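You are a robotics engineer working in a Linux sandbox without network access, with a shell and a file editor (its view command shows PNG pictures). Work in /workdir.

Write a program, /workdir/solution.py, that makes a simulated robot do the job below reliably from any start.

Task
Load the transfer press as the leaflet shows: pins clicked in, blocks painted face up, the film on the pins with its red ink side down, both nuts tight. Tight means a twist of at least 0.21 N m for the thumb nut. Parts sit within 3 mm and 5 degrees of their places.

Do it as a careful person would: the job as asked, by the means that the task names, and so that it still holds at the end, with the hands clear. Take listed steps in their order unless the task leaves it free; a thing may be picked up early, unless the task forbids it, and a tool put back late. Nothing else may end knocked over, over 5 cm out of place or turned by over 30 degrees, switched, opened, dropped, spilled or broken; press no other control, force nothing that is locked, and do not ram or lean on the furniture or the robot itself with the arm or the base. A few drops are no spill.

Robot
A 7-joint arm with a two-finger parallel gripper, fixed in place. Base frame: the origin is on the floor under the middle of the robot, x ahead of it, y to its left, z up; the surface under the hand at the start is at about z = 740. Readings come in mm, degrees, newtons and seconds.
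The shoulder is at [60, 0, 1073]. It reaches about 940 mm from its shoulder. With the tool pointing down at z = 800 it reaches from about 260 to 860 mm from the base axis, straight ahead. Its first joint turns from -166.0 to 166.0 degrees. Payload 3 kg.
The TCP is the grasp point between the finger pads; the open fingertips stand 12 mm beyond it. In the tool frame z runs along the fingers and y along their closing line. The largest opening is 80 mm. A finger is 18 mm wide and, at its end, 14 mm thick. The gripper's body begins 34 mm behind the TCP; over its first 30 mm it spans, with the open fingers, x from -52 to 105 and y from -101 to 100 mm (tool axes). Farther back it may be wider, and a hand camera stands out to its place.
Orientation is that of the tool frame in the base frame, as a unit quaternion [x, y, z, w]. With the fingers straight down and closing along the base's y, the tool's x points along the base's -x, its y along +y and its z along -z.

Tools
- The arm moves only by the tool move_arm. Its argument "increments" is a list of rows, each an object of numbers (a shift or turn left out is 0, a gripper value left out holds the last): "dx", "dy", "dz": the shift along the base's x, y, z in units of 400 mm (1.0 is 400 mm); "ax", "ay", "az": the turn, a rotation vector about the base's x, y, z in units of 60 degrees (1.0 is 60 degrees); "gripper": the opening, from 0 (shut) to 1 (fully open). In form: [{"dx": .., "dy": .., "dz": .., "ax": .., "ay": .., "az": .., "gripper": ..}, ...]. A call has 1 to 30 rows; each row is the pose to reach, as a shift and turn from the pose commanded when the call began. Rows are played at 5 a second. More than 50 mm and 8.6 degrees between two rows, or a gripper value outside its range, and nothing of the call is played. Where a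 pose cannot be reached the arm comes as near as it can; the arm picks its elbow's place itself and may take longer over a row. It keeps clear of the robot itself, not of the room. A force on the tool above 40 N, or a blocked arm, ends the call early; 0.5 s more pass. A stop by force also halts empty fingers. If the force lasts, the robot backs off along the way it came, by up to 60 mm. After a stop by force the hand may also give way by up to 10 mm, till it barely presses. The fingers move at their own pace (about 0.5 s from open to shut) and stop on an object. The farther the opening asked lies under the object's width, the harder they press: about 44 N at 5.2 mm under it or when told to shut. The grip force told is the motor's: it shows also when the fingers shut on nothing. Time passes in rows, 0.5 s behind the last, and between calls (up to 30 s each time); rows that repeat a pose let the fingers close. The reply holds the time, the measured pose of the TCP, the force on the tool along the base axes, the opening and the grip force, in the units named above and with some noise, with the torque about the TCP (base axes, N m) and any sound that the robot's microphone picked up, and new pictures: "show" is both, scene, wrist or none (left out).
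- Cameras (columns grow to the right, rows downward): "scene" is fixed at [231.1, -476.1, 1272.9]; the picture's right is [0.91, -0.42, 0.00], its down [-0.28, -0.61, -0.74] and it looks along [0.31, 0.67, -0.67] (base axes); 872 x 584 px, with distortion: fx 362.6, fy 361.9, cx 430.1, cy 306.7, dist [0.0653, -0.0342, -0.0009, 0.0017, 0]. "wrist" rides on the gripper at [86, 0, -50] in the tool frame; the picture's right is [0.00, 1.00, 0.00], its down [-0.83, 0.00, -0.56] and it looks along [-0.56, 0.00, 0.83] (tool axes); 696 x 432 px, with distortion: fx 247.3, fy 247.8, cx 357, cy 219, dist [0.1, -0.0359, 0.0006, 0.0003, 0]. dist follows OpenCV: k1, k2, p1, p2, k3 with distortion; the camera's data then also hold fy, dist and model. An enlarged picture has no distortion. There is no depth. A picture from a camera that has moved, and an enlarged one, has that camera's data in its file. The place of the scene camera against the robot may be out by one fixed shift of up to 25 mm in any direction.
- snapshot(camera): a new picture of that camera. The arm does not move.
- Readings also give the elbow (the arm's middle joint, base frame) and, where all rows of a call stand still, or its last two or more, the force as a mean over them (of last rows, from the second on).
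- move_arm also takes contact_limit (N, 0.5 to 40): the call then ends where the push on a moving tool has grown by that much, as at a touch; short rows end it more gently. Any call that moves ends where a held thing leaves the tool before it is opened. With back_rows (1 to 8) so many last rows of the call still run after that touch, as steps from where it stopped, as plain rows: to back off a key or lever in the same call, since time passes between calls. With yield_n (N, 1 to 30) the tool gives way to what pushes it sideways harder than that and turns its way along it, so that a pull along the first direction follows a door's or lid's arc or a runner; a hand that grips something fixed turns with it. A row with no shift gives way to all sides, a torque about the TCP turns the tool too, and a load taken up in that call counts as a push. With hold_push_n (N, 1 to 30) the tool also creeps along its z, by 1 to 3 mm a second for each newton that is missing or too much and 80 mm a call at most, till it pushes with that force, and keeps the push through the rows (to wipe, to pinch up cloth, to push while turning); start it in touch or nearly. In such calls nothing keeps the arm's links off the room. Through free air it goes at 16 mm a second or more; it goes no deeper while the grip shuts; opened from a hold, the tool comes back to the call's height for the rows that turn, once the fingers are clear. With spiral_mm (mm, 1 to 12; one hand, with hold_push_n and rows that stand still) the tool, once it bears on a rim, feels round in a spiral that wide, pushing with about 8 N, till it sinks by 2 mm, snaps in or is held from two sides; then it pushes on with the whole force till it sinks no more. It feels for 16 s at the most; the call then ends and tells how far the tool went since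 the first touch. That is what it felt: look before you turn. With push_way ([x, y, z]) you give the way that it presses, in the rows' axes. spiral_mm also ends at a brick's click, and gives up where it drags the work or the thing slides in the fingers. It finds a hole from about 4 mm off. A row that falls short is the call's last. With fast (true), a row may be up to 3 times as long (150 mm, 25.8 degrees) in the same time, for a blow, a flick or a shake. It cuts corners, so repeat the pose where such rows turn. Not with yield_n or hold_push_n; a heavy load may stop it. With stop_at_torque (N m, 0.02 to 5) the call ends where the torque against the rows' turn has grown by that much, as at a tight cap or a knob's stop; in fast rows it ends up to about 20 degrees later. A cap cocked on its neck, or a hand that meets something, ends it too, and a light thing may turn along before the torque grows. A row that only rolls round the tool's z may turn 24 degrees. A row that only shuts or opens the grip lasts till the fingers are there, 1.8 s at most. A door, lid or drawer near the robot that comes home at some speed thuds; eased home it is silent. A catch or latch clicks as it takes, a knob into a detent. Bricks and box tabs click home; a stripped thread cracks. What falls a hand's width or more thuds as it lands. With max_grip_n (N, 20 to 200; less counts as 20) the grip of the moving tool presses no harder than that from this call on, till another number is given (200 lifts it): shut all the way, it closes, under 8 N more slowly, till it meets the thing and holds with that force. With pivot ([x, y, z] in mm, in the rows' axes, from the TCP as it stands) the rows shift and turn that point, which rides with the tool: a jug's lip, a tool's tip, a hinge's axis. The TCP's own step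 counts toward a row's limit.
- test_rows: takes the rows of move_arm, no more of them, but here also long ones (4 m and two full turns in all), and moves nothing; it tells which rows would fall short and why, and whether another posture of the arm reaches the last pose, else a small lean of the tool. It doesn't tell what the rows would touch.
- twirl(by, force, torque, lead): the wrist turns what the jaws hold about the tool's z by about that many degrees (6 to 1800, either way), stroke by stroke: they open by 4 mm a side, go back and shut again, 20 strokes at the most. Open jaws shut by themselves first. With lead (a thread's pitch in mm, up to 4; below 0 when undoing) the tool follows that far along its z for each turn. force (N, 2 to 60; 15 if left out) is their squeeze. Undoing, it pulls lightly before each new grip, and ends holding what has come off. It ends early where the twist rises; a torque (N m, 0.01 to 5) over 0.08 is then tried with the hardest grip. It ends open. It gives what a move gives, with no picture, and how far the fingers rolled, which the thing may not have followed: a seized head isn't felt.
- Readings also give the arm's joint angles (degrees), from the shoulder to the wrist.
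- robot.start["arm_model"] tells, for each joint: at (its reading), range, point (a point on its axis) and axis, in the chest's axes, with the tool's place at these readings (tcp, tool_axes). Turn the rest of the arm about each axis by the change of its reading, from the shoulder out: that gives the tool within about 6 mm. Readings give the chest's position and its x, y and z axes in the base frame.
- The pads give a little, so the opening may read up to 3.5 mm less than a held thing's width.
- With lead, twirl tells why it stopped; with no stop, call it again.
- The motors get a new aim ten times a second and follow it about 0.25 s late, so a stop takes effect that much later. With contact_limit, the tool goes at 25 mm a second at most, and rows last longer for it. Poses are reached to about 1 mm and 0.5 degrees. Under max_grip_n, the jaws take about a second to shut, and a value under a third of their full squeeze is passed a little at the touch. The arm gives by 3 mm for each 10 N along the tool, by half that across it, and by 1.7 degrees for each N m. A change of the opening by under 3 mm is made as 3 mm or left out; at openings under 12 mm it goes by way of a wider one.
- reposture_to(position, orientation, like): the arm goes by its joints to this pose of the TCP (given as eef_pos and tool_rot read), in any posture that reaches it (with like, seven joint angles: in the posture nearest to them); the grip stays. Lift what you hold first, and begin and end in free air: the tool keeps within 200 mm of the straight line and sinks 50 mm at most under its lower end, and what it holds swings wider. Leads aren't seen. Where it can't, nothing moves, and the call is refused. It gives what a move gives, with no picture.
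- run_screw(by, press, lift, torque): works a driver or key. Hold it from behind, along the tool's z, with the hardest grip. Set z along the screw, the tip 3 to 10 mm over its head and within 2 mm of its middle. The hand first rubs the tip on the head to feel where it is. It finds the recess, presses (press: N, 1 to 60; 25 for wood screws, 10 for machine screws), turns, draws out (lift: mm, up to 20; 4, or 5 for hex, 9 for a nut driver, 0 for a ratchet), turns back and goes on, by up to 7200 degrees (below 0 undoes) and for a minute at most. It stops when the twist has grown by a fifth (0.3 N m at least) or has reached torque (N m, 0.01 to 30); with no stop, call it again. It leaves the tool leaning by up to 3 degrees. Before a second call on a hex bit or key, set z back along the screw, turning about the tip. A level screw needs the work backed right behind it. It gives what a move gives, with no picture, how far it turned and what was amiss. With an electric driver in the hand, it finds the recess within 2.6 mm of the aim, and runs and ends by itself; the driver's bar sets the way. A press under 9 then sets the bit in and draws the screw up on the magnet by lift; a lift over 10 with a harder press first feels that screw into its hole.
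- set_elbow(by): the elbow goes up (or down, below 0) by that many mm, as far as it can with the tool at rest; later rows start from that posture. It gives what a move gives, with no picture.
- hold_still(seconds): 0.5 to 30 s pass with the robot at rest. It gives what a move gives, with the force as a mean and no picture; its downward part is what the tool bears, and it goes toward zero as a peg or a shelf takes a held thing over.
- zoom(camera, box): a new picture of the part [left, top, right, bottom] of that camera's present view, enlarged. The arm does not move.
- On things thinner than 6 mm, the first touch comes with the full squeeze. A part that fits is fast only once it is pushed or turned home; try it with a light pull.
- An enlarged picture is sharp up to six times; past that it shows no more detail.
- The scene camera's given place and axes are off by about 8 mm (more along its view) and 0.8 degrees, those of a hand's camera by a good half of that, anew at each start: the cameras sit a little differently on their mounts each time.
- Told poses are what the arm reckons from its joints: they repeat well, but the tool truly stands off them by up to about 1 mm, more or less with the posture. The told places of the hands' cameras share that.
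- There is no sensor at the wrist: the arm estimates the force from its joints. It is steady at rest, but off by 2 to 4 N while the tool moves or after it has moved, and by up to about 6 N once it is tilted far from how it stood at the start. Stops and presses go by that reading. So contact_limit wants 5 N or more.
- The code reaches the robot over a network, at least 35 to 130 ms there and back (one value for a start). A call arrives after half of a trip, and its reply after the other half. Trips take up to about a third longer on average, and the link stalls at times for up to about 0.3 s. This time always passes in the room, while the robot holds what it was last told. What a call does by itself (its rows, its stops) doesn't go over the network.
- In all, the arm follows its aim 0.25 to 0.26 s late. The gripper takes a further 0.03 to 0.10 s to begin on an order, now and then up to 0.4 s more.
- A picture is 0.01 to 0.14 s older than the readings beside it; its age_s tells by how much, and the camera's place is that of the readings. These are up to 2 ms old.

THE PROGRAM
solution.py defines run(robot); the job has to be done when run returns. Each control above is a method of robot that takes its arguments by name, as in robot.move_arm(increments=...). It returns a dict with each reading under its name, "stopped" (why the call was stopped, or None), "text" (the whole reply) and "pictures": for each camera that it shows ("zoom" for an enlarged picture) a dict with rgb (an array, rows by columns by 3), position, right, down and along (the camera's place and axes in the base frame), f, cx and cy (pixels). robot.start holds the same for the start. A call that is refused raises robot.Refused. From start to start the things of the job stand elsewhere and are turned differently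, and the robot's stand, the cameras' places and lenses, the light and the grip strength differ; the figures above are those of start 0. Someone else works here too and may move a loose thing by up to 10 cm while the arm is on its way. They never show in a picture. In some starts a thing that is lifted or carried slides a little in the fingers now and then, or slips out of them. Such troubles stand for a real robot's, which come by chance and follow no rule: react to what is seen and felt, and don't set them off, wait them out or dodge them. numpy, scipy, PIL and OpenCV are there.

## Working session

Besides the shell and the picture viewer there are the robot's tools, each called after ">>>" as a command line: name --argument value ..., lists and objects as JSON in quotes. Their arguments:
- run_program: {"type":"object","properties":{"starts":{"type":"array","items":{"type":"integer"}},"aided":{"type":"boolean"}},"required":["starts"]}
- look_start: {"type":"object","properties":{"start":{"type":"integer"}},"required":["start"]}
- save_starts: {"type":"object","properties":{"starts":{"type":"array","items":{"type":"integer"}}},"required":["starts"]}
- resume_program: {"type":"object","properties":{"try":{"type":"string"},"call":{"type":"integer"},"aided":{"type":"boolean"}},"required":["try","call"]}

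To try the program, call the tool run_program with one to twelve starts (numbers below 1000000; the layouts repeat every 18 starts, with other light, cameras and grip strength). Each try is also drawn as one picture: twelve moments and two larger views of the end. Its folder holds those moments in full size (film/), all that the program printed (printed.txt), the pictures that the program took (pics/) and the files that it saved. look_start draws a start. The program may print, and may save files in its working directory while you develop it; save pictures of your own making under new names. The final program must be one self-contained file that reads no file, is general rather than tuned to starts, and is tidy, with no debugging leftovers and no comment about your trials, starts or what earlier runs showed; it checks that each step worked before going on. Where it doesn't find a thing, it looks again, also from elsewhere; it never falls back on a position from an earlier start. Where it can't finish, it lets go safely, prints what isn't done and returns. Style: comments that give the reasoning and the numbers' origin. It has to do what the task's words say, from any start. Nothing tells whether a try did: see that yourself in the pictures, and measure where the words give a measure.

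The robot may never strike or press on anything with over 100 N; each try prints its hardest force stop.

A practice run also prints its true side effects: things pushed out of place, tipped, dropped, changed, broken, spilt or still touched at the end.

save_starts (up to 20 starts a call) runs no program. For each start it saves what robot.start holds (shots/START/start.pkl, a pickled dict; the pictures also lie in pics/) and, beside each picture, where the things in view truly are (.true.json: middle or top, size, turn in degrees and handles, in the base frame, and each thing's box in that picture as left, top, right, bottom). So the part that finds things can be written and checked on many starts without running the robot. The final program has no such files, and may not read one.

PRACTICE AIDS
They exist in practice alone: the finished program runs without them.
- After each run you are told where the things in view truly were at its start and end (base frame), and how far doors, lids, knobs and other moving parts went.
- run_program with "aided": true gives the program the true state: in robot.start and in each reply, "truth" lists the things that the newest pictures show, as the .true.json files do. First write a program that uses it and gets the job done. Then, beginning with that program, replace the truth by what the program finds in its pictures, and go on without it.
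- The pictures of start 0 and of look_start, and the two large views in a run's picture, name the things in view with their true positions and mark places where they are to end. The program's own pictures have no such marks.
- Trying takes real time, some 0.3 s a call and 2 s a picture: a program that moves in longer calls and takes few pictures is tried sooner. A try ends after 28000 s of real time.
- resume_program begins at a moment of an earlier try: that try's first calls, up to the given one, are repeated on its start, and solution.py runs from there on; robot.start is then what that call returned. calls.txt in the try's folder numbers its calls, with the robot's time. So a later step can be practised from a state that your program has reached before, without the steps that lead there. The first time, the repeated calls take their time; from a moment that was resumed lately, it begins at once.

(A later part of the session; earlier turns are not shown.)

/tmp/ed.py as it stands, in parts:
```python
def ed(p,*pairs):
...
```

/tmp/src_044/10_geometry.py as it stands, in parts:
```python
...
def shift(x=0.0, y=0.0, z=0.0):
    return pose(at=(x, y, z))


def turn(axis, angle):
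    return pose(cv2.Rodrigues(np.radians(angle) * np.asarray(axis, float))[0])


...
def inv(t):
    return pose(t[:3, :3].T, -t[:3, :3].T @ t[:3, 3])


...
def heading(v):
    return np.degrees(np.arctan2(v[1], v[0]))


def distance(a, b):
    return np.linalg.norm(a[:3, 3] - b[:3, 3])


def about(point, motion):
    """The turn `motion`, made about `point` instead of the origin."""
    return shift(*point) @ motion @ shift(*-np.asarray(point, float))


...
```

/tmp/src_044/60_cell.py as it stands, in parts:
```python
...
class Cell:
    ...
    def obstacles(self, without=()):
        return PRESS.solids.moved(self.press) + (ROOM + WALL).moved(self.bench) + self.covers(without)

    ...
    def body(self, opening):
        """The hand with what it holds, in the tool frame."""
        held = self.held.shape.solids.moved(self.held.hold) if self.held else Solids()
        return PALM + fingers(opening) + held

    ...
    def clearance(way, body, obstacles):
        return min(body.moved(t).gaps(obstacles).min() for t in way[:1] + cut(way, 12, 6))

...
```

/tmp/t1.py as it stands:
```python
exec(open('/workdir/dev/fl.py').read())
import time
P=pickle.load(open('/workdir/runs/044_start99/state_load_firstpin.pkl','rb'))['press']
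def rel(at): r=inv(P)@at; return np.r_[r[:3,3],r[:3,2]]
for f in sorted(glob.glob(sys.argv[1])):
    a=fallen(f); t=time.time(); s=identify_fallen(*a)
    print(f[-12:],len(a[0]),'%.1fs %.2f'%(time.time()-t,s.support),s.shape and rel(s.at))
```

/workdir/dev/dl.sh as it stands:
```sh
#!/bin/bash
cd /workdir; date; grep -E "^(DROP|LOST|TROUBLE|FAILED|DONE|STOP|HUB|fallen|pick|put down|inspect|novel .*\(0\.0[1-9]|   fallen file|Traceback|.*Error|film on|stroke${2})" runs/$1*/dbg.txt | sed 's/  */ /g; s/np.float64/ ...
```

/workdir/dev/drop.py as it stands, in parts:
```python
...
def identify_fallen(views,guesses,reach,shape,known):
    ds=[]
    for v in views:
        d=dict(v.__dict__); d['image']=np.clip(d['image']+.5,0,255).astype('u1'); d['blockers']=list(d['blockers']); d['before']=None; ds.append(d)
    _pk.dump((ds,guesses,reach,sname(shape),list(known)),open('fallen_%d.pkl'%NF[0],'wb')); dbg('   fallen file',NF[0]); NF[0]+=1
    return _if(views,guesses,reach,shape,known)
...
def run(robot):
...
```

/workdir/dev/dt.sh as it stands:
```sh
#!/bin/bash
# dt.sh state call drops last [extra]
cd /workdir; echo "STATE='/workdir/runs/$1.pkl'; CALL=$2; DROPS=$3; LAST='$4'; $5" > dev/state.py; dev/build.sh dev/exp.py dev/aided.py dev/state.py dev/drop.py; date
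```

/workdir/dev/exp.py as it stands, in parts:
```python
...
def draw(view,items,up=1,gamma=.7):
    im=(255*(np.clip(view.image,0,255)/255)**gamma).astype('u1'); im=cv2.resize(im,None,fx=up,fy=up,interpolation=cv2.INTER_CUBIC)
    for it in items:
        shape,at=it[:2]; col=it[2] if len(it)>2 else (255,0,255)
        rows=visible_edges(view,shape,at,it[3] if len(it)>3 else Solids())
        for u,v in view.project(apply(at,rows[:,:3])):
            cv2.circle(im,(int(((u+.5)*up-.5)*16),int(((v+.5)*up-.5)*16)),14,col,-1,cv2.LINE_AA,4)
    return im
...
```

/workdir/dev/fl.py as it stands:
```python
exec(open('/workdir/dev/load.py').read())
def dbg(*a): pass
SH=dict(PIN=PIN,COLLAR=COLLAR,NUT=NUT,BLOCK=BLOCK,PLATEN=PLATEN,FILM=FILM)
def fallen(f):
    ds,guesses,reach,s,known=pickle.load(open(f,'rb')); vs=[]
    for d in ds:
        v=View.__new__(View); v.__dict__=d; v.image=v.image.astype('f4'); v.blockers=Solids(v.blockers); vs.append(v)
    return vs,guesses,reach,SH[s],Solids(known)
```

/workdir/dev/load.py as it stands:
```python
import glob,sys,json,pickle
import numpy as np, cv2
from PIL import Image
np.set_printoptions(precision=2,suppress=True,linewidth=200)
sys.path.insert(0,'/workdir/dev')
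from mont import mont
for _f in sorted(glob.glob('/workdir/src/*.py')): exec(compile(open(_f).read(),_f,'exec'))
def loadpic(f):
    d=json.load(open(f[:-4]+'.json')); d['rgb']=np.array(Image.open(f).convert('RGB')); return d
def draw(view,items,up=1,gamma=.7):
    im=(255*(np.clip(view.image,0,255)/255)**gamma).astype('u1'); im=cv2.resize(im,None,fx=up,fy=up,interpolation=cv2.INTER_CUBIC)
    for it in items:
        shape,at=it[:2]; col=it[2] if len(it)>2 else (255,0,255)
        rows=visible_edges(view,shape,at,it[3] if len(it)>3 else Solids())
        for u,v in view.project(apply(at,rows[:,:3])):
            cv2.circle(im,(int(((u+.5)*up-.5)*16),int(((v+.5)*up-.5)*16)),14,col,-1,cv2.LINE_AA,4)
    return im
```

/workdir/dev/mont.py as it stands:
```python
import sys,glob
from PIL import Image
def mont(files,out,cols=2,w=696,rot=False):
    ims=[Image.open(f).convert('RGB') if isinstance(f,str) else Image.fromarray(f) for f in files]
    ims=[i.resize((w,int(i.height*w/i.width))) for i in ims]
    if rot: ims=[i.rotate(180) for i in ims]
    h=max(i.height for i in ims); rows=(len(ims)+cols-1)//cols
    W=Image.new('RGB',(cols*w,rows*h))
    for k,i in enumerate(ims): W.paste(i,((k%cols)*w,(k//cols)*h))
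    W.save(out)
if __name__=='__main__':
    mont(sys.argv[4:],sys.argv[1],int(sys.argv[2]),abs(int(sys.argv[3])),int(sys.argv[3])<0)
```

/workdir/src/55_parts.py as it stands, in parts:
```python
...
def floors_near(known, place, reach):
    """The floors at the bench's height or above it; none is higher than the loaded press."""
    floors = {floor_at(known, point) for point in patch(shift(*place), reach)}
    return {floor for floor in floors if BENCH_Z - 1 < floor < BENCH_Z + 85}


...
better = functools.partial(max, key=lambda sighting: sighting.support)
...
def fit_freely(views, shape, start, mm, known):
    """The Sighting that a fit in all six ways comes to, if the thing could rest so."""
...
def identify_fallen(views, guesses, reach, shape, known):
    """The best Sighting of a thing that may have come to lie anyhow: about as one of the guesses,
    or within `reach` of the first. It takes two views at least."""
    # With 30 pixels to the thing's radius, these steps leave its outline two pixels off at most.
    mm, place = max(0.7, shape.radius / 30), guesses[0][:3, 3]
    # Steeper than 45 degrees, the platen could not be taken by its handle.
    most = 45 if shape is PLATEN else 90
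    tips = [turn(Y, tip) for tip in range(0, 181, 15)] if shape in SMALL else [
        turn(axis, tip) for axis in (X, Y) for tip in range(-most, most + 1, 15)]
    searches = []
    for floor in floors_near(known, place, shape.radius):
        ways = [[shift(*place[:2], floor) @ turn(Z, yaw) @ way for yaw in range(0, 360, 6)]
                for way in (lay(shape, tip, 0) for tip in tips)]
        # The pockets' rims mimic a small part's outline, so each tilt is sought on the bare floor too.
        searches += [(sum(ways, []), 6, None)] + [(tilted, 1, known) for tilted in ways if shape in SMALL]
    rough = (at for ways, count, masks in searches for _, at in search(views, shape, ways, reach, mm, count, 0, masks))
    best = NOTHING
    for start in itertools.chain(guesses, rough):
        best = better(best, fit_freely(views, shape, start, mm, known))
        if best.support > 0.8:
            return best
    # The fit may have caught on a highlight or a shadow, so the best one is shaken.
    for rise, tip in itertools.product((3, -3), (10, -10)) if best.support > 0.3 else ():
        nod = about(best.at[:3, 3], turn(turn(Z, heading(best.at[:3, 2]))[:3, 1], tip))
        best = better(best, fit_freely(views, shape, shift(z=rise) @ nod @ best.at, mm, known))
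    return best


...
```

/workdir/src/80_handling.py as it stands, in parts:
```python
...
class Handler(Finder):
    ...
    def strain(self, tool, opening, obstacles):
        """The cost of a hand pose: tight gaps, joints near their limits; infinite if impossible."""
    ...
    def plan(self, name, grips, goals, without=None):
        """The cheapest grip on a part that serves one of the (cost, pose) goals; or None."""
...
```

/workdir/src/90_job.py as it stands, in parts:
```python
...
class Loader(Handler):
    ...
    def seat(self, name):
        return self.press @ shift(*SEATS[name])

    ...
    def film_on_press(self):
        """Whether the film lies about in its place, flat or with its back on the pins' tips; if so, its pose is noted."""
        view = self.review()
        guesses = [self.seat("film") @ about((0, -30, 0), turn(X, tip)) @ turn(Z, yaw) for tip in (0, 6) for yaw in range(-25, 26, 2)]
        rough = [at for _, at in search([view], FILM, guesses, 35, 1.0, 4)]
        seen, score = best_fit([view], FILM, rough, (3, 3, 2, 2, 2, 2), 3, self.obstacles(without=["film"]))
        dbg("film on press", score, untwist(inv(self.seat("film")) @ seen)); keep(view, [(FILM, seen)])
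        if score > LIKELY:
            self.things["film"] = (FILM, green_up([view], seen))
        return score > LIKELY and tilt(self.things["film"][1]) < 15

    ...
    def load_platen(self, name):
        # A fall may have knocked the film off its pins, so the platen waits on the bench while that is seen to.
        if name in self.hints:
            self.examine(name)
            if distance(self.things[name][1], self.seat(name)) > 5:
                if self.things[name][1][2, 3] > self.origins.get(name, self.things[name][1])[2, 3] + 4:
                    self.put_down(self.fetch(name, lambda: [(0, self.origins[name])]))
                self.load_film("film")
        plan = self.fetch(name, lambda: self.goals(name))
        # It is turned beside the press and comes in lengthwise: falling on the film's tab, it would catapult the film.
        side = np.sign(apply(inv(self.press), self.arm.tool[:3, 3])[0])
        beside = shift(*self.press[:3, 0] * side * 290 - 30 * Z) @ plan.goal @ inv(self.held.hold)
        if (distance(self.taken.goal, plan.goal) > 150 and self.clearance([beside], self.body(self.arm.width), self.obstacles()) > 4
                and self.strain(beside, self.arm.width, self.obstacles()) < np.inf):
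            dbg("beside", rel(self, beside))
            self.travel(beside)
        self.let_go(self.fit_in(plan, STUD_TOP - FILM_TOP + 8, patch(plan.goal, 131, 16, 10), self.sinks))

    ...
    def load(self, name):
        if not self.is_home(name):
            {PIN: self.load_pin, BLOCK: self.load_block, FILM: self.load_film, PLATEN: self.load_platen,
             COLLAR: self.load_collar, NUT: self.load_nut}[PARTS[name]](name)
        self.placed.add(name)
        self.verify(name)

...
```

```bash
cd /workdir; cat src/80_handling.py
```

```text
# ---------------------------------------------------------------------------------------------
# Picking up and putting down.
# ---------------------------------------------------------------------------------------------

Plan = collections.namedtuple("Plan", "cost grip goal")
RELEASE = 6.5                                # the fingers open by this much to let a part go
# The room in front of the press that the film's tab will overhang.
UNDER_TAB = Solids([box((-105, 105), (-94, -59), (0, 60))])
# Where the film waits while it would be in the arm's way: in the gap behind the press, leaning on its back edge.
FILM_ASIDE = shift(0, 69.5, 0) @ turn(X, 12 - 90) @ shift(y=-73)


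def kind_of(grip):
    return (np.round(grip.hold, 2) + 0).tobytes()


class Handler(Finder):
    def __init__(self, robot):
        super().__init__(robot)
        self.shunned = []                    # tool poses at which a grip has failed
        self.origins = {}                    # where each part lay when it was first taken
        self.taken = self.bound = None       # the Plans by which the held part came and is to go

    def strain(self, tool, opening, obstacles):
        """The cost of a hand pose: tight gaps, joints near their limits; infinite if impossible."""
        kinematics = self.arm.kinematics
        if tool[2, 2] > -0.1 or not kinematics.may_reach(tool):
            return np.inf
        hand = fingers(opening) + PALM
        wanted = np.r_[[1, 1, 2] * 2, [2] * len(PALM.round)]
        spare = np.inf
        for rise in (0, 3, 15, 30):
            gaps = hand.moved(shift(z=rise) @ tool).gaps(obstacles) - wanted
            if gaps.min() < 0:
                return np.inf
            # The floor under the fingertips is known well, so their margin is judged 3 mm higher up.
            if rise == 3:
                spare = min(gaps[:6].min(), gaps[6:].min() / 2.5)
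        joints = self.posture(tool, obstacles)
        if joints is None or self.posture(shift(z=45) @ tool, obstacles, joints) is None:
            return np.inf
        return 6 * max(0, 3 - spare) + max(0, 25 - kinematics.ease(joints)) / 2 + abs(joints[6] + 45) / 60

    def plan(self, name, grips, goals, without=None):
        """The cheapest grip on a part that serves one of the (cost, pose) goals; or None."""
        shape, at = self.things[name]
        others = self.obstacles(without=[name, without])
        here, beside = near(others, at[:3, 3], 450) + shape.solids.moved(at), near(others, at[:3, 3], 110)
        served, best, goals = {}, Plan(np.inf, None, None), sorted(goals, key=lambda goal: goal[0])
        for grip in sorted(grips, key=lambda grip: grip.cost) if goals else ():
            # Trying a kind of grip on all goals takes a good part of a second.
            if len(served) > (40 if best.grip else 150):
                break
            if grip.cost + served.get(kind_of(grip), goals[0])[0] >= best.cost:
                continue
            cost = grip.cost + self.strain(grip.tool, grip.opening, here)
            cost += 40 * sum(steps_between(grip.tool, tool, 10, 25) == 1 for tool in self.shunned)
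            # Nothing else may lie between the fingers.
            if cost < best.cost and jaws(grip.opening).moved(grip.tool).gaps(beside).min() > 0.5:
                if kind_of(grip) not in served:
                    served[kind_of(grip)] = self.serve(grip, goals, others)
                price, goal = served[kind_of(grip)]
                if cost + price < best.cost and self.way_out(
                        shift(z=30) @ grip.tool, PALM + fingers(grip.opening), here) is not None:
                    best = Plan(cost + price, grip, goal)
        return best if best.grip else None

    def serve(self, grip, goals, obstacles):
        """The cheapest goal for a part in this grip, with its cost."""
        best = (np.inf, None)
        for cost, goal in goals:
            # A search for the very best would take long, and a few points make no difference.
            if cost < best[0] - 3:
                cost += self.strain(goal @ inv(grip.hold), grip.width + RELEASE, obstacles)
                best = min(best, (cost, goal), key=lambda g: g[0])
        return best

    def perches(self, name, goals):
        """Ways to lay a pin on a front corner of the press, from where it can be taken for the goals."""
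        others, lying = self.obstacles(without=[name]), lay(PIN, turn(Y, 90), 0)
        useful = [(grip.cost + self.serve(grip, goals, others)[0], grip) for grip in grips_for(PIN, lying)
                  if grip.opening > 24 and grip.cost >= min(PIN_LEANS) / 3]
        perches = []
        for side, (x, y), yaw in itertools.product((1, -1), ((119, -43), (123, -47)), range(0, 360, 10)):
            perch = self.press @ shift(side * x, y, BED) @ turn(Z, yaw) @ lying
            if PIN.solids.moved(shift(z=3) @ perch).gaps(others).min() > 2.9:
                perches.append((min((cost + self.strain(perch @ inv(grip.hold), grip.opening, others)
                                     for cost, grip in useful if cost < np.inf), default=np.inf), perch))
        return [perch for perch in perches if perch[0] < np.inf]

    def parks(self, name, shun=None):
        """Ways to lay a part on the bench's front strip where it is easy to take again, not near `shun`."""
        shape, at = self.things[name]
        others = self.obstacles(without=[name])
        spots = [self.bench @ shift(x, y) for x in range(-360, 370, 15) for y in range(-170, -100, 15)]
        columns = Solids(rod(1, (BENCH_Z + 1, BENCH_Z + 220), *spot[:2, 3]) for spot in spots)
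        standing = Solids(solid for solid in others + UNDER_TAB.moved(self.press) if solid[0][2, 3] > BENCH_Z)
        room = columns.gaps(standing) - shape.radius
        merit = np.minimum(room, 40) - [distance(spot, at) / 30 + 100 * (shun is not None and distance(spot, shun) < 90)
                                        for spot in spots]
        resting = lay(shape, turn(Y, 90 if shape is PIN else 0), 0)
        plain = min(grips_for(shape, resting), key=lambda grip: grip.cost)
        parks, chosen = [], []
        for i in np.argsort(-merit):
            if room[i] > 3 and len(chosen) < 3 and all(distance(spots[i], other) > 50 for other in chosen):
                places = [spots[i] @ turn(Z, yaw) @ resting for yaw in range(0, 360, 20)]
                strains = [self.strain(place @ inv(plain.hold), plain.opening, others) for place in places]
                chosen += [spots[i]] * int(min(strains) < np.inf)
                for (k, place), (price, tip, flat) in itertools.product(enumerate(places), ways_to_lay(shape, at)):
                    # A disc that lies flat can be taken from any side, other parts from two.
                    price += min(strains if flat and shape in (COLLAR, NUT) else strains[k % 9::9])
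                    if price < np.inf:
                        parks.append((merit.max() - merit[i] + price, lay(shape, place @ tip, BENCH_Z)))
        return parks

    def any_grips(self, name):
        shape, at = self.things[name]
        return grips_for(shape, at) + (list(rough_grips(shape, at)) if shape in SMALL else [])

    def neighbours(self, name):
        """The things within the hand's half length of a part, the nearest first."""
        solids = self.things[name][0].solids.moved(self.things[name][1])
        gaps = {other: shape.solids.moved(at).gaps(solids).min() for other, (shape, at) in self.things.items()}
        return [other for other in sorted(gaps, key=gaps.get) if gaps[other] < 105 and other not in {name, *self.placed}]

    def next_move(self, name, goals):
        """What to move next, and how, to bring a part nearer to its goals; and whether that reaches one."""
        shape, at = self.things[name]
        grips = grips_for(shape, at)
        plan = self.plan(name, grips, goals)
        if plan:
            return name, plan, True
        if shape is PIN:
            plan = self.plan(name, grips, self.perches(name, goals))
        if not plan and shape not in (FILM, PLATEN):
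            grips, goals = self.any_grips(name), self.parks(name)
            plan = self.plan(name, grips, goals)
        for other in [] if plan else self.neighbours(name):
            if THINGS[other] in (*SMALL, BLOCK) and self.plan(name, grips, goals, without=other):
                plan = self.plan(other, self.any_grips(other), self.parks(other, shun=at))
                if plan:
                    return other, plan, False
        return name, plan, False

    def drag_plan(self, name):
        """A slide under one fingertip to where a part can be gripped: the tool's two poses, or None."""
        shape, at = self.things[name]
        others = near(self.obstacles(without=[name]), at[:3, 3], 550)
        floor, top = lowest(shape.solids.moved(at)), -lowest(shape.solids.moved(turn(X, 180) @ at))
        # Lifted off its floor in thought, it may stay as close to other things as it is.
        raised = shift(z=2.5) @ at
        least = min(1.5, self.clearance([raised], shape.solids, others) - 0.3)
        ends = []
        # A pin would roll out from under the finger unless it goes along its axis.
        for yaw in heading(at[:3, 2]) + np.arange(0, 360, 180 if shape is PIN else 20):
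            for length in range(20, 141, 15):
                slide = shift(*length * turn(Z, yaw)[:3, 0])
                if (self.clearance([raised, slide @ raised], shape.solids, others) < least
                        or abs(floor_at(others, (slide @ at)[:3, 3]) - floor) > 8):
                    break
                grips = sorted(grips_for(shape, slide @ at), key=lambda grip: grip.cost)[:72]
                ease = min(grip.cost + self.strain(grip.tool, grip.opening, others) for grip in grips)
                ends += [(ease + length / 8, slide)] if ease < np.inf else []
        # The fingertip's middle is 47 mm from the open hand's; leaning lowers its edge.
        tools = [shift(*at[:2, 3], top + 0.16 * abs(lean)) @ hand_down(yaw, lean) @ shift(0, 47 * way, -TIP)
                 for lean in (0, 8, -8, 15, -15) for yaw in range(0, 360, 10) for way in (1, -1)]
        tools = sorted(((self.strain(tool, 80, others) + tilt(tool @ DOWN) / 3, tool) for tool in tools), key=lambda t: t[0])
        for _, slide in sorted(ends, key=lambda end: end[0]):
            for tool in (tool for cost, tool in tools if cost < np.inf):
                if all(self.strain(t, 80, others) < np.inf for t in cut([tool, slide @ tool], 10, 5)[::-1]):
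                    return tool, slide @ tool
        return None

    def stroke(self, start, end, opening):
        """Set the fingertips on something and slide them; 5 N on top take a loose part along."""
        arm = self.arm
        self.travel(shift(z=25) @ start, opening)
        arm.settle(shift(z=8) @ start)
        left = self.lower(start, 5, 5, 1)
        dbg("stroke", rel(self, start), rel(self, end), left)
        if abs(left) > 4:
            raise Lost("the fingertips did not land where they should")
        arm.push(5, 3)
        end = shift(z=arm.tool[2, 3] - end[2, 3]) @ end
        arm.follow([end] * 3, mm=2.5, degrees=1, hold_push_n=5, push_way=[0, 0, -1])
        show(self, "slid")
        arm.relieve()
        arm.go([shift(z=25) @ arm.tool], mm=5)

    def work_loose(self, name):
        """Make room round a part that no grip gets at."""
        shape, at = self.things[name]
        x, y, _ = apply(inv(self.press), at[:3, 3])
        if abs(x) < 150 and y > 59 and distance(self.press, self.bench) < 12 and "yellow block" not in self.placed:
            # It is in the gap behind the press, which is pulled 25 mm forward by its middle pocket's rim.
            start = self.press @ shift(0, POCKET_Y - 24, BED + TIP) @ hand_down(90)
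            self.stroke(start, shift(*-32 * self.press[:3, 1]) @ start, 0)
            self.follow_press(self.press @ shift(y=-25))
            self.note_press()
            return
        loose = shape in (*SMALL, BLOCK)
        tools = loose and self.drag_plan(name)
        if tools:
            self.stroke(*tools, 80)
            self.things[name] = (shape, tools[1] @ inv(tools[0]) @ at)
        elif loose and "film" not in self.placed and self.plan(name, self.any_grips(name), self.parks(name), without="film"):
            self.put_down(self.fetch("film", lambda: [(0, self.press @ FILM_ASIDE)]))
        else:
            raise Trouble(f"there is no way to take hold of the {name}")

    def stow_film(self):
        """Stand the film in its holder again, feeling across the ridge for the slot."""
        self.examine("holder")
        holder = self.things["holder"][1]
        slot = holder @ turn(Z, 180 * (holder[:3, 1] @ self.bench[:3, 1] < 0)) @ IN_SLOT
        tool = self.bring_over(self.fetch("film", lambda: [(0, slot)]), 30)
        for across in (0, 1, -1, 2, -2, 3, -3):
            aim = shift(*across * slot[:3, 2]) @ tool
            self.arm.settle(shift(z=26) @ aim)
            left = self.lower(aim, 2, 5, 1)
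            dbg("slot", across, left)
            if left < 3:
                return self.let_go(slot)
            self.arm.go([shift(z=26) @ aim], mm=4)
        raise Trouble("the film does not go back into its holder")

    def fetch(self, name, goals):
        """Get a part into the hand for one of the goals(); it or a neighbour may have to be shifted first."""
        twins = [other for other in self.things if THINGS[other] is THINGS[name] in SMALL and other not in {name, *self.placed}]
        for _ in range(8):
            self.examine(name)
            moved, plan, final = self.next_move(name, goals())
            if moved != name:
                self.examine(moved)
                moved, plan, final = self.next_move(name, goals())
            if plan:
                self.pick(moved, plan)
                if final:
                    return plan
                self.put_down(plan)
                if moved == name and "film" in self.things and distance(self.things["film"][1], self.press @ FILM_ASIDE) < 20:
                    self.stow_film()
            elif twins and twins[0] in self.things:
                # The two of a pair are alike, and with the other one gone there is more room.
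                twin = twins.pop()
                self.things[name], self.things[twin] = self.things[twin], self.things[name]
            else:
                self.work_loose(name)
        raise Trouble(f"the {name} will not lie as it is needed")

    def pick(self, name, plan):
        arm, grip, (shape, at) = self.arm, plan.grip, self.things[name]
        dbg("pick", name, rel(self, at), "tool", rel(self, grip.tool), "cost", grip.cost, "open", grip.opening, "rough" * grip.rough)
        # Until it has worked, this grip counts as one that failed.
        self.shunned.append(grip.tool)
        self.travel(shift(z=30) @ grip.tool, grip.opening)
        tool = self.confirm(name) @ inv(at) @ grip.tool
        arm.go([shift(z=20) @ tool], mm=10)
        arm.settle(shift(z=20) @ tool)
        # A rough grip needs all the depth that it can get, so it uses up its mm of margin.
        if self.lower(tool, 1 if grip.rough else 0, 8) > 2.5:
            arm.go([shift(z=30) @ tool], mm=8)
            for other in self.neighbours(name):
                self.examine(other)
            raise Lost(f"the fingers met something on the way to the {name}")
        arm.relieve()
        hold = inv(arm.tool) @ tool @ grip.hold
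        hold[1, 3] = grip.hold[1, 3]
        # In small steps, so that a part that is swept along is not flung.
        for opening in np.arange(grip.opening - 5, grip.width, -5) if grip.rough else ():
            arm.grip(opening)
        arm.grip(0, max_grip_n=200)
        show(self, "grip")
        # The pads give by up to 3.5 mm.
        if not (3 if grip.rough else max(0.5, grip.width - 4)) < arm.width < grip.width + 2:
            arm.grip(grip.opening)
            raise Lost(f"the fingers did not shut on the {name}")
        self.shunned.pop()
        self.held, self.grip_width = Held(name, shape, hold), arm.width
        self.taken, self.bound = Plan(0, grip, arm.tool @ hold), plan
        self.origins.setdefault(name, self.things.pop(name)[1])
        way = -30 * at[:3, 1] if shape is FILM else 15 * Z
        reply = arm.follow([shift(*way) @ arm.tool], mm=4, contact_limit=15)
        show(self, "lift")
        self.feel()
        if reply["stopped"] and distance(arm.tool, tool) < 6:
            self.let_go(arm.tool @ hold)
            raise Trouble(f"the {name} is stuck")

    def feel(self):
        """The fingers shut altogether when a part leaves them. Just over its old or its new place,
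        it may have fallen right into that."""
        if self.held and self.arm.width < min(self.grip_width / 2, 4):
            (name, _, hold), self.held = self.held, None
            lost_at = self.arm.tool @ hold
            self.hints[name] = [lost_at] + [plan.goal for plan in (self.taken, self.bound)
                                            if np.linalg.norm((plan.goal - lost_at)[:2, 3]) < 25]
            dbg("LOST", name, rel(self, lost_at))
            raise Lost(f"the {name} slipped out of the fingers")

    def lower(self, target, beyond, limit=6, mm=2):
        """Down to a pose and `beyond`, till something is touched. Returns the height left over."""
        self.arm.follow([shift(z=-beyond) @ target], mm=mm, contact_limit=limit)
        show(self, "lower")
        self.feel()
        return self.arm.tool[2, 3] - target[2, 3]

    def see_held(self, also=()):
        """Measure how the part sits in the fingers now. Returns the picture, which shows `also` too."""
        arm, (name, shape, hold) = self.arm, self.held
        view = arm.zoom(np.vstack([corners(shape, arm.tool @ hold, 6), *also]))
        self.feel()
        # Between flat pads a part can only slide and turn in their plane. The smallest changes are the likeliest.
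        score, slides = 0, itertools.product((0, -2, 2, -5, 5), (0, -5, 5, 10, 15), (0, -10, 10))
        for x, z, tip in sorted(slides, key=np.linalg.norm):
            seen, merit = fit([view], HELD_BLOCK if shape is BLOCK else shape, view.tool @ twist((x, 0, z, 0, tip, 0)) @ hold,
                              (2, 0.4, 2, 0.7, 4, 0.7), 2.0, self.obstacles(), view.tool)
            merit -= np.linalg.norm((x, z, tip)) / 200
            if merit >= score or not (x or z or tip):
                at, score = seen, merit
            if score > 0.68:
                break
        dbg("held", name, score, (x, z, tip), untwist(inv(view.tool) @ at @ inv(hold))[3:], (inv(view.tool) @ at - hold)[:3, 3])
        keep(view, [(shape, at), (PRESS, self.press, (0, 255, 0), self.obstacles() + shape.solids.moved(at))])
        if score > 0.4:
            self.held = Held(name, shape, inv(view.tool) @ at)
        return view

    def see_held_film(self):
        """The hand's camera sees the held film edge-on, so the fixed one has to tell whether it has slid."""
        tool, hold = self.arm.tool, self.held.hold
        view = self.scene_view(corners(FILM, tool @ hold, 25))
        self.feel()
        rough = [at for _, at in search([view], FILM, [tool @ turn(Y, a) @ hold for a in range(-16, 17, 2)], 14, 1.0)]
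        seen, score = best_fit([view], FILM, rough, (3, 0.7, 3, 0.7, 3, 0.7), 3, Solids(), tool)
        holes = shift(y=FILM_HOLE_Y)
        dbg("held film", score, untwist(inv(tool @ hold @ holes) @ seen @ holes)); keep(view, [(FILM, seen)])
        # That camera is good to about 2 mm. Between flat pads the film can only have moved in its own plane.
        if score > LIKELY and distance(seen @ holes, tool @ hold @ holes) > 4:
            slid = inv(tool @ hold) @ seen
            self.held = self.held._replace(hold=hold @ shift(*slid[:2, 3]) @ turn(Z, heading(slid[:3, 0])))

    def bring_over(self, plan, height, marks=()):
        """Hold the part `height` above its goal, true to the press as seen at the marks. Returns the tool's goal."""
        arm, goal = self.arm, plan.goal
        self.travel(shift(z=height) @ goal @ inv(self.held.hold))
        if self.held.shape is FILM:
            self.see_held_film()
        elif not plan.grip.rough:
            view = self.see_held(marks)
        if len(marks):
            covers = self.covers() + self.held.shape.solids.moved(view.tool @ self.held.hold)
            seen, score = fit([view], PRESS, self.press, (0.7, 0.7, 0.3, 0, 0, 0), 1.5, covers)
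            dbg("press seen", score, untwist(inv(self.press) @ seen)[:3])
            if score > 0.5 and distance(seen, self.press) < 2.5:
                goal = seen @ inv(self.press) @ goal
        tool = goal @ inv(self.held.hold)
        arm.settle(shift(z=height) @ tool)
        self.feel()
        return tool

    def let_go(self, at):
        arm, (name, shape, _) = self.arm, self.held
        arm.relieve()
        self.things[name], self.held = (shape, at), None
        arm.grip(min(80, arm.width + RELEASE + 1))
        arm.go([shift(z=30) @ arm.tool], mm=8)

    def put_down(self, plan):
        dbg("put down", self.held.name, rel(self, plan.goal), "tool", rel(self, plan.goal @ inv(plan.grip.hold)), plan.cost)
        self.lower(self.bring_over(plan, 45 if self.held.shape is FILM else 12), 3, 5, 1)
        self.let_go(plan.goal)
```

```bash
cd /workdir; cat > /tmp/t4.py <<'E'
exec(open('/workdir/dev/fl.py').read())
import time
P=pickle.load(open('/workdir/runs/044_start100/state_load_film.pkl','rb'))['press']
def rel(at): r=inv(P)@at; return np.r_[r[:3,3],heading(r[:3,0]),r[:3,2]]
vs,guesses,reach,shape,known=fallen('/workdir/runs/053_start100/fallen_0.pkl')
mm, place = max(0.7, shape.radius / 30), guesses[0][:3, 3]
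print(len(vs),mm,reach,floors_near(known, place, shape.radius),[rel(g).round(1) for g in guesses])
t=time.time(); s=identify_fallen(vs,guesses,reach,shape,known); print(time.time()-t,s.support,rel(s.at).round(2))
best=s
for k in range(2):
  for ax in (0,1):
    for tip in (-20,-10,10,20):
      for rise in (0,):
        f=fit_freely(vs,shape,shift(z=rise)@best.at@turn((X,Y)[ax],tip),mm,known)
        if f.shape: print(ax,tip,rise,'%.2f'%f.support,rel(f.at).round(2))
        s=better(s,f)
  best=s
fs=[]
for i,v in enumerate(vs): cv2.imwrite('/tmp/f%d.png'%i,draw(v,[(shape,s.at)])[...,::-1]); fs.append('/tmp/f%d.png'%i)
import subprocess; subprocess.run(['python3','dev/mont.py','/tmp/m.png','2','700']+fs)
E
python3 /tmp/t4.py; grep -E "LOST|DROP" runs/053_start100/dbg.txt
```

```text
2 4.646541425858831 70.0 {np.float64(800.0), np.float64(745.0), np.float64(740.0), np.float64(780.0)} [array([107.7,  46.3,  46. ,  45. ,   0. ,   0. ,   1. ])]
10.297489643096924 0.5646804611580758 [ 72.45  -5.65 115.43 178.3   -0.2    0.01   0.98]
0 10 0 0.56 [ 72.45  -5.63 115.43 178.29  -0.2    0.01   0.98]
0 20 0 0.47 [ 72.57  -5.07 115.89 178.4   -0.19   0.18   0.97]
1 -20 0 0.41 [ 70.11  -7.84 115.11 178.88   0.05   0.08   1.  ]
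1 10 0 0.79 [ 73.45  -9.07 110.99 179.98  -0.24  -0.02   0.97]
1 20 0 0.79 [ 73.45  -9.07 110.99 179.98  -0.24  -0.02   0.97]
0 -20 0 0.78 [ 73.46  -9.07 111.   179.98  -0.24  -0.02   0.97]
0 -10 0 0.78 [ 73.45  -9.07 111.   179.98  -0.24  -0.02   0.97]
0 10 0 0.79 [ 73.45  -9.07 110.98 179.98  -0.24  -0.02   0.97]
0 20 0 0.79 [ 73.45  -9.06 110.99 179.98  -0.24  -0.02   0.97]
1 -20 0 0.43 [ 72.67  -7.52 116.93 179.06  -0.03   0.13   0.99]
1 -10 0 0.45 [ 74.26  -7.48 115.27 179.5   -0.09   0.12   0.99]
1 10 0 0.78 [ 73.45  -9.07 110.99 179.98  -0.24  -0.02   0.97]
1 20 0 0.79 [ 73.45  -9.07 110.99 179.98  -0.24  -0.02   0.97]
DROP platen call 398 true [([74.0, -9.0, 110.0], 0)]
LOST platen [ 76.91 -11.15 136.88  -0.68   0.01  -0.     1.  ]
```

View /tmp/m.png

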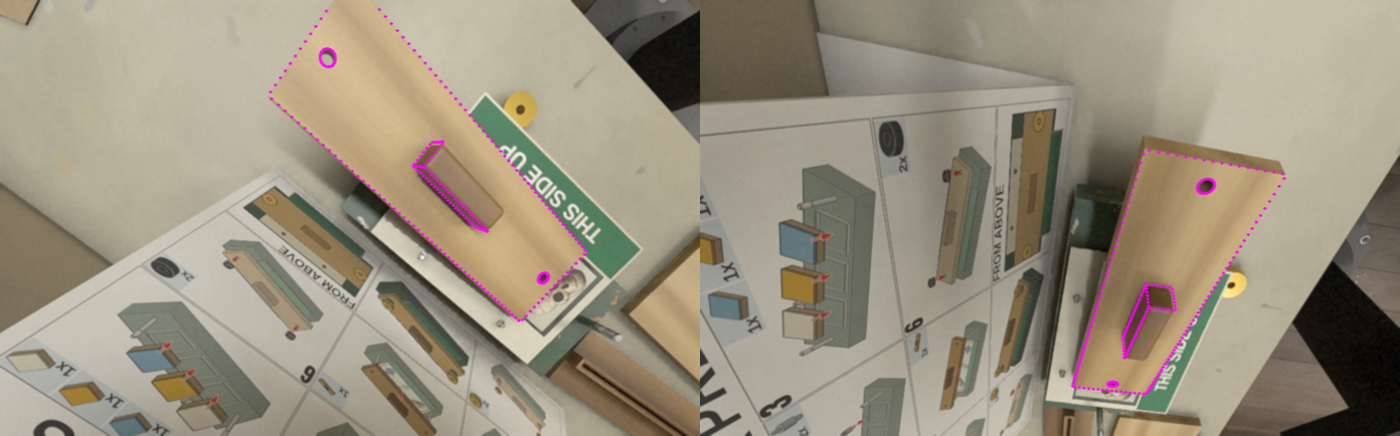

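```bash
cd /workdir; python3 - <<'E'
exec(open('/tmp/ed.py').read())
ed('src/55_parts.py',
("    # The fit may have caught on a highlight or a shadow, so the best one is shaken.", "    return best\n\n\ndef best_views"),
'''    # The fit may have caught on a highlight or a shadow, so the best one is shaken for as long as that helps.
    before = 0.27
    while before + 0.03 < best.support < 0.75:
        before = best.support
        for rise, yaw, tip in itertools.product((3, -3), (0, 90), (10, -10)):
            nod = about(best.at[:3, 3], turn(turn(Z, heading(best.at[:3, 2]) + yaw)[:3, 1], tip))
            best = better(best, fit_freely(views, shape, shift(z=rise) @ nod @ best.at, mm, known))
''')
E
grep -n -A14 "caught on a highlight" src/55_parts.py; cat /tmp/ed.py; cat dev/load.py | head -20; python3 /tmp/t1.py 'runs/0[45]*/fallen_*.pkl' 2>&1 | cut -c1-140
```

```text
153:    # The fit may have caught on a highlight or a shadow, so the best one is shaken for as long as that helps.
154-    before = 0.27
155-    while before + 0.03 < best.support < 0.75:
156-        before = best.support
157-        for rise, yaw, tip in itertools.product((3, -3), (0, 90), (10, -10)):
158-            nod = about(best.at[:3, 3], turn(turn(Z, heading(best.at[:3, 2]) + yaw)[:3, 1], tip))
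159-            best = better(best, fit_freely(views, shape, shift(z=rise) @ nod @ best.at, mm, known))
160-    return best
161-
162-
163-def best_views(views, points, known, count):
164-    """The views that show most of the points, and show them largest."""
165-    shares = [(view.sees(points) & ~known.hide(points, view.eye)).mean() for view in views]
166-    order = np.argsort([-share ** 2 * view.scale(points[0]) for share, view in zip(shares, views)])
167-    return [views[i] for i in order[:count] if shares[i] > 0.3]
def ed(p,*pairs):
    p='/workdir/'+p; s=open(p).read()
    for a,b in zip(pairs[::2],pairs[1::2]):
        if isinstance(a,tuple):
            i=s.index(a[0]); j=s.index(a[1],i) if a[1] else len(s); s=s[:i]+b+s[j:]
        else:
            assert s.count(a)==1,(s.count(a),a); s=s.replace(a,b)
    open(p,'w').write(s)
import glob,sys,json,pickle
import numpy as np, cv2
from PIL import Image
np.set_printoptions(precision=2,suppress=True,linewidth=200)
sys.path.insert(0,'/workdir/dev')
from mont import mont
for _f in sorted(glob.glob('/workdir/src/*.py')): exec(compile(open(_f).read(),_f,'exec'))
def loadpic(f):
    d=json.load(open(f[:-4]+'.json')); d['rgb']=np.array(Image.open(f).convert('RGB')); return d
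def draw(view,items,up=1,gamma=.7):
    im=(255*(np.clip(view.image,0,255)/255)**gamma).astype('u1'); im=cv2.resize(im,None,fx=up,fy=up,interpolation=cv2.INTER_CUBIC)
    for it in items:
        shape,at=it[:2]; col=it[2] if len(it)>2 else (255,0,255)
        rows=visible_edges(view,shape,at,it[3] if len(it)>3 else Solids())
        for u,v in view.project(apply(at,rows[:,:3])):
            cv2.circle(im,(int(((u+.5)*up-.5)*16),int(((v+.5)*up-.5)*16)),14,col,-1,cv2.LINE_AA,4)
    return im
fallen_0.pkl 2 16.0s 0.64 [ 12.95 -14.74  49.11  -0.99   0.06  -0.15]
fallen_1.pkl 2 10.9s 0.25 [ 203.87 -162.19   19.95    0.03   -0.13    0.99]
fallen_2.pkl 2 16.8s 0.67 [ 12.86 -14.67  49.13  -0.99   0.07  -0.16]
fallen_3.pkl 3 25.9s 0.59 [ 12.98 -14.83  49.05  -0.99   0.06  -0.16]
fallen_4.pkl 2 28.7s 0.62 [-125.1   -45.92   48.6    -0.35   -0.94   -0.03]
fallen_5.pkl 3 29.5s 0.63 [ 34.33 -20.19  52.98   0.98  -0.1    0.18]
fallen_6.pkl 3 33.9s 0.63 [ 34.14 -19.97  53.2    0.98  -0.1    0.19]
fallen_7.pkl 3 32.3s 0.60 [ 34.39 -20.22  52.94   0.98  -0.09   0.2 ]
fallen_0.pkl 3 26.9s 0.62 [ 508.84 -241.64    7.25   -0.17   -0.98   -0.  ]
fallen_1.pkl 3 25.4s 0.59 [ 509.28 -241.29    7.28   -0.18   -0.98   -0.01]
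fallen_2.pkl 2 16.0s 0.68 [265.9  -96.06  46.85  -0.01  -1.    -0.01]
fallen_3.pkl 3 24.3s 0.62 [ 507.27 -239.91    7.19    0.18    0.98    0.  ]
fallen_4.pkl 3 23.7s 0.62 [ 510.13 -239.78    7.12    0.2     0.98   -0.  ]
fallen_5.pkl 2 11.9s 0.75 [ 376.37 -107.99   47.33    0.98    0.15    0.08]
fallen_0.pkl 2 9.5s 0.00 None
fallen_1.pkl 2 9.9s 0.59 [ 467.97 -146.47   39.24    0.36   -0.47    0.8 ]
fallen_2.pkl 2 5.4s 0.32 [ 516.83 -102.42   36.38    0.24   -0.32    0.91]
fallen_3.pkl 2 4.6s 0.16 [ 290.47 -119.18   50.92    0.08   -0.04    1.  ]
fallen_0.pkl 2 0.4s 0.85 [249.43 -12.68  81.35  -0.     0.01   1.  ]
fallen_1.pkl 2 0.4s 0.84 [249.25 -12.66  81.18   0.     0.     1.  ]
fallen_0.pkl 2 2.1s 0.84 [275.68 -13.22 103.51  -0.21   0.05   0.98]
fallen_1.pkl 2 10.3s 0.32 [278.75  45.64 122.96  -0.33   0.03   0.94]
fallen_2.pkl 2 2.5s 0.00 None
fallen_3.pkl 2 6.2s 0.00 None
fallen_0.pkl 2 18.9s 0.47 [242.53 -11.74  70.1   -0.     0.13   0.99]
fallen_1.pkl 2 13.3s 0.77 [251.21 -64.84  66.77  -0.    -1.    -0.09]
fallen_2.pkl 2 3.9s 0.98 [ 223.08 -150.34   10.41   -0.1    -0.      1.  ]
fallen_3.pkl 2 0.5s 0.98 [ 223.26 -150.31   10.6     0.1     0.     -1.  ]
fallen_4.pkl 2 0.5s 0.98 [ 223.25 -150.34   10.5     0.1     0.     -1.  ]
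fallen_0.pkl 2 1.5s 0.84 [275.47 -13.3  103.58  -0.21   0.05   0.98]
fallen_1.pkl 2 0.4s 0.85 [275.8  -13.69 102.68  -0.19   0.     0.98]
fallen_0.pkl 2 4.8s 0.77 [483.86 -14.75  64.07   0.35  -0.08   0.94]
fallen_1.pkl 2 0.4s 0.83 [485.06 -14.68  65.43   0.36   0.01   0.93]
fallen_0.pkl 2 14.0s 0.78 [322.85 -10.58 111.    -0.24  -0.02   0.97]
fallen_1.pkl 2 4.7s 0.15 [436.71 -70.34  27.09  -0.13  -0.01   0.99]
fallen_2.pkl 2 2.6s 0.00 None
```

```bash
cd /workdir; cat dev/state.py; cat dev/drop.py; awk 'length>125 {print FILENAME": "FNR": "length}' src/*.py
```

```text
STATE='/workdir/runs/044_start100/state_load_film.pkl'; CALL=372; DROPS={'platen':[85.,180.,135.]}; LAST='platen'; 
_if=identify_fallen; NF=[0]
def identify_fallen(views,guesses,reach,shape,known):
    ds=[]
    for v in views:
        d=dict(v.__dict__); d['image']=np.clip(d['image']+.5,0,255).astype('u1'); d['blockers']=list(d['blockers']); d['before']=None; ds.append(d)
    _pk.dump((ds,guesses,reach,sname(shape),list(known)),open('fallen_%d.pkl'%NF[0],'wb')); dbg('   fallen file',NF[0]); NF[0]+=1
    return _if(views,guesses,reach,shape,known)
class Dropper(Counted):
    def arm_drops(s,c,drops): s.c=c; s.due={n:list(v) for n,v in drops.items()}
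    def move_arm(s,**a):
        call=Counted.__getattr__(s,'move_arm'); c=s.__dict__.get('c'); rows=a['increments']
        if c is None or not c.held or not s.__dict__.get('due',{}).get(c.held.name) or len(a)>1 or rows[0]==rows[-1] and len(rows)>1: return call(**a)
        n=c.held.name; due=s.due[n]
        if isinstance(due[0],float):
            xs=[apply(inv(c.press),c.arm.tool[:3,3]+400*np.array([r['dx'],r['dy'],r['dz']]))[0] for r in rows]; x0=apply(inv(c.press),c.arm.tool[:3,3])[0]
            ks=[i for i,x in enumerate(xs) if (x-due[0])*(x0-due[0])<0]
            if not ks or distance(c.bound.goal,c.seat(n))>20: return call(**a)
            due[0]=ks[0]
        if due[0]>=len(rows): due[0]-=len(rows); return call(**a)
        k=due.pop(0); g=min(1,(c.arm.width+12)/80)
        rows=[dict(r) for r in rows[:k+1]]; rows+=[dict(rows[-1],gripper=g)]*4
        call(increments=rows); r=call(increments=[dict(gripper=0)]*2); Counted.__getattr__(s,'hold_still')(seconds=2)
        key={'pin':'pin','collar':'collar','nut':'nut','block':n.split()[0]}.get(n.split()[-1],n); key='mounted' if n=='film' else key
        snap=Counted.__getattr__(s,'snapshot')(camera='scene')
        T=[(apply(inv(c.bench),t['centre']).round().tolist(),round((t['yaw']-heading(c.bench[:3,0])+180)%360-180)) for t in snap.get('truth',[]) if key in t['name']]
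        v=c.scene_view(patch(c.press,330,220,40)); cv2.imwrite('drop%d.jpg'%s.n,draw(v,[])[...,::-1])
        dbg('DROP',n,'call',s.n,'true',str(T)); c.arm.note(r); _cp(c,'drop%d'%s.n); r['stopped']='dev drop'; return r
def _cp(c,tag):
    (name,_,hold)=c.held; h=dict(c.hints); lost_at=c.arm.tool@hold
    c.hints=dict(h,**{name:[lost_at]+[plan.goal for plan in (c.taken,c.bound) if np.linalg.norm((plan.goal-lost_at)[:2,3])<25]}); checkpoint(c,tag); c.hints=h
def run(robot):
    global T0; T0=_time.time()
    try:
        if 'STATE' in globals(): c=restore(Loader,robot,STATE); c.robot.__class__=Dropper; c.robot.n+=CALL
        else:
            c=Loader(Dropper(robot)); c.find_press(); c.survey(); c.note_press(); check(c); checkpoint(c,'survey')
        c.robot.arm_drops(c,DROPS)
        class Quit(Exception): pass
        def nosurvey(): raise Quit('survey wanted')
        c.survey=nosurvey
        if 'drop' in globals().get('STATE',''): c.recover(); c.review()
        for name in PARTS:
            if name in c.placed or name in globals().get('SKIP',()): continue
            try: c.persist(c.load,name); dbg('DONE',name,'real %.0f'%(_time.time()-T0)); checkpoint(c,'load_'+name.replace(' ',''))
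            except (Trouble,Quit) as t:
                dbg('FAILED',name,str(t)); break
            if name==LAST: break
    except Exception:
        import traceback; dbg(traceback.format_exc()); raise
src/60_cell.py: 127: 157
src/60_cell.py: 211: 127
src/60_cell.py: 234: 180
src/65_finder.py: 192: 129
src/65_finder.py: 220: 135
src/80_handling.py: 231: 128
src/80_handling.py: 243: 126
src/80_handling.py: 255: 133
src/80_handling.py: 318: 126
src/80_handling.py: 325: 128
src/90_job.py: 149: 134
src/90_job.py: 184: 132
```

```bash
cd /workdir; python3 - <<'E'
exec(open('/tmp/ed.py').read())
ed('src/90_job.py',
'''        if (distance(self.taken.goal, plan.goal) > 150 and self.clearance([beside], self.body(self.arm.width), self.obstacles()) > 4
                and self.strain(beside, self.arm.width, self.obstacles()) < np.inf):
''','''        if (distance(self.taken.goal, plan.goal) > 150 and self.strain(beside, self.arm.width, self.obstacles()) < np.inf
                and self.clearance([beside], self.body(self.arm.width), self.obstacles()) > 4):
''',
'''        guesses = [self.seat("film") @ about((0, -30, 0), turn(X, tip)) @ turn(Z, yaw) for tip in (0, 6) for yaw in range(-25, 26, 2)]
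''','''        guesses = [self.seat("film") @ about((0, -30, 0), turn(X, tip)) @ turn(Z, yaw)
                   for tip in (0, 6) for yaw in range(-25, 26, 2)]
''')
E
dev/dt.sh 044_start100/state_load_film 372 "{'platen':[85.,180.,135.]}" platen
```

```text
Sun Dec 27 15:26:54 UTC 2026
```

>>> resume_program --try "044_start100" --call 372 --aided true

```text
start 100: the program ran to its end; ended at 803 s after 101 calls; force stops 0; side effects: none; picture: runs/054_start100/film.png
truly, at the start (base frame, mm): white painting block middle [516.0, 199.0, 749.0], turned -51.0 degrees; yellow painting block middle [626.0, 104.0, 749.0], turned -107.0 degrees; blue painting block middle [439.0, 281.0, 749.0], turned 51.0 degrees; pressure collar middle [308.0, 491.0, 745.0], turned 169.0 degrees; pressure collar middle [460.0, 577.0, 745.0], turned 122.0 degrees; mounted film middle [424.0, 488.0, 823.0], turned -40.0 degrees; press platen middle [805.0, 56.0, 761.0], turned 43.0 degrees; register pin middle [487.0, 135.0, 747.0], turned 75.0 degrees; thumb nut middle [313.0, 326.0, 752.0], turned 25.0 degrees; register pin middle [399.0, 216.0, 747.0], turned -26.0 degrees; thumb nut middle [566.0, 167.0, 748.0], turned -171.0 degrees
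truly, at the end (base frame, mm): white painting block middle [550.0, 332.0, 789.0], turned -45.0 degrees; pressure collar middle [308.0, 491.0, 745.0], turned 169.0 degrees; pressure collar middle [460.0, 577.0, 745.0], turned 122.0 degrees; mounted film middle [593.0, 282.0, 799.0], turned -45.0 degrees; press platen middle [647.0, 233.0, 849.0], turned -46.0 degrees; register pin middle [671.0, 289.0, 789.0], turned -126.0 degrees; thumb nut middle [313.0, 326.0, 752.0], turned 25.0 degrees; register pin middle [600.0, 359.0, 789.0], turned -114.0 degrees; thumb nut middle [566.0, 167.0, 748.0], turned -171.0 degrees; brown mailer left inner wall middle [842.0, -40.0, 741.0], turned to -0.0 degrees (shut 90.0, open 0.0); brown mailer left wall top middle [865.0, -62.0, 741.0], turned to -0.0 degrees (shut 90.0, open 0.0); brown mailer left outer wall middle [887.0, -85.0, 741.0], turned to -0.0 degrees (shut 90.0, open 0.0); brown mailer left back ear middle [950.0, -36.0, 741.0], turned to 0.0 degrees (shut 90.0, open 0.0); brown mailer left front ear middle [839.0, -148.0, 741.0], turned to -0.0 degrees (shut 90.0, open 0.0); brown mailer left lid wing middle [1014.0, 14.0, 741.0], turned to 0.0 degrees (shut 90.0, open 0.0); brown mailer middle [967.0, -164.0, 741.0], turned -45.0 degrees
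truly, parts that move: brown mailer left inner wall turns from 90 (shut) to 0 (open) degrees: -0 at the start, -0 to -0 on the way, -0 at the end; brown mailer left wall top turns from 90 (shut) to 0 (open) degrees: -0 at the start, -0 to -0 on the way, -0 at the end; brown mailer left back ear turns from 90 (shut) to 0 (open) degrees: 0 at the start, 0 to 0 on the way, 0 at the end; brown mailer left outer wall turns from 90 (shut) to 0 (open) degrees: -0 at the start, -0 to -0 on the way, -0 at the end; brown mailer left lid wing turns from 90 (shut) to 0 (open) degrees: 0 at the start, 0 to 0 on the way, 0 at the end; brown mailer left front ear turns from 90 (shut) to 0 (open) degrees: -0 at the start, -0 to -0 on the way, -0 at the end
Trouble with the platen: a move ended early (dev drop).
```

```bash
cd /workdir; dev/dl.sh 054 '|beside|verify'; tail -5 runs/054_start100/dbg.txt | cut -c1-200
```

```text
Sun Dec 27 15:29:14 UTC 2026
inspect 1 0.93 ('PLATEN', ([309.72, -25.03, 20.98, 88.29, 0. , 0. , 1. ]))
pick platen [309.72 -25.03 20.98 88.29 0. 0. 1. ] tool [309.72 -25.03 33.78 -91.71 0. 0. -1. ] cost 0.0 open 31.0 
beside [ 289.82 -10.96 64.07 -179.95 -0. -0. -1. ]
DROP platen call 398 true [([73.0, -11.0, 109.0], -1)]
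TROUBLE platen a move ended early (dev drop)
LOST platen [ 72.94 -11.3 137.83 -0.6 0. 0. 1. ]
novel press (0.011, [111.0, 46.0, 46.0])
novel (305, 90, 0) (0.01, [243.0, -37.0, 8.0])
inspect 1 0 None
inspect 2 0 None
 fallen file 0
fallen 0.41 [ 44.75 68. 83.69 179.63 -0.06 -0.07 1. ]
inspect 1 0.15 ('PLATEN', ([219.68, -72.76, 21. , 89.6 , 0. , 0. , 1. ]))
inspect 2 0.1 ('PLATEN', ([187.16, -70.54, 21. , 90.12, 0. , 0. , 1. ]))
 fallen file 1
fallen 0.14 [192.45 -72.18 28.08 93.05 -0.1 -0.04 0.99]
inspect 1 0.22 ('PLATEN', ([380.52, -73.81, 21. , 90.04, 0. , 0. , 1. ]))
inspect 2 0.12 ('PLATEN', ([380.56, -76.94, 21. , 89.96, 0. , 0. , 1. ]))
 fallen file 2
fallen 0.08 [ 330.19 -152.48 75.12 175.55 0.46 0.01 0.89]
inspect 1 0.16 ('PLATEN', ([207.2 , -73.68, 21. , 89.76, 0. , 0. , 1. ]))
inspect 2 0 None
 fallen file 3
fallen 0.13 [283.63 -8.73 55.98 -4.25 -0.24 -0.08 0.97]
FAILED platen survey wanted
   pic 12
   fallen file 3
fallen 0.13 [283.63  -8.73  55.98  -4.25  -0.24  -0.08   0.97]
   pic 13
FAILED platen survey wanted
```

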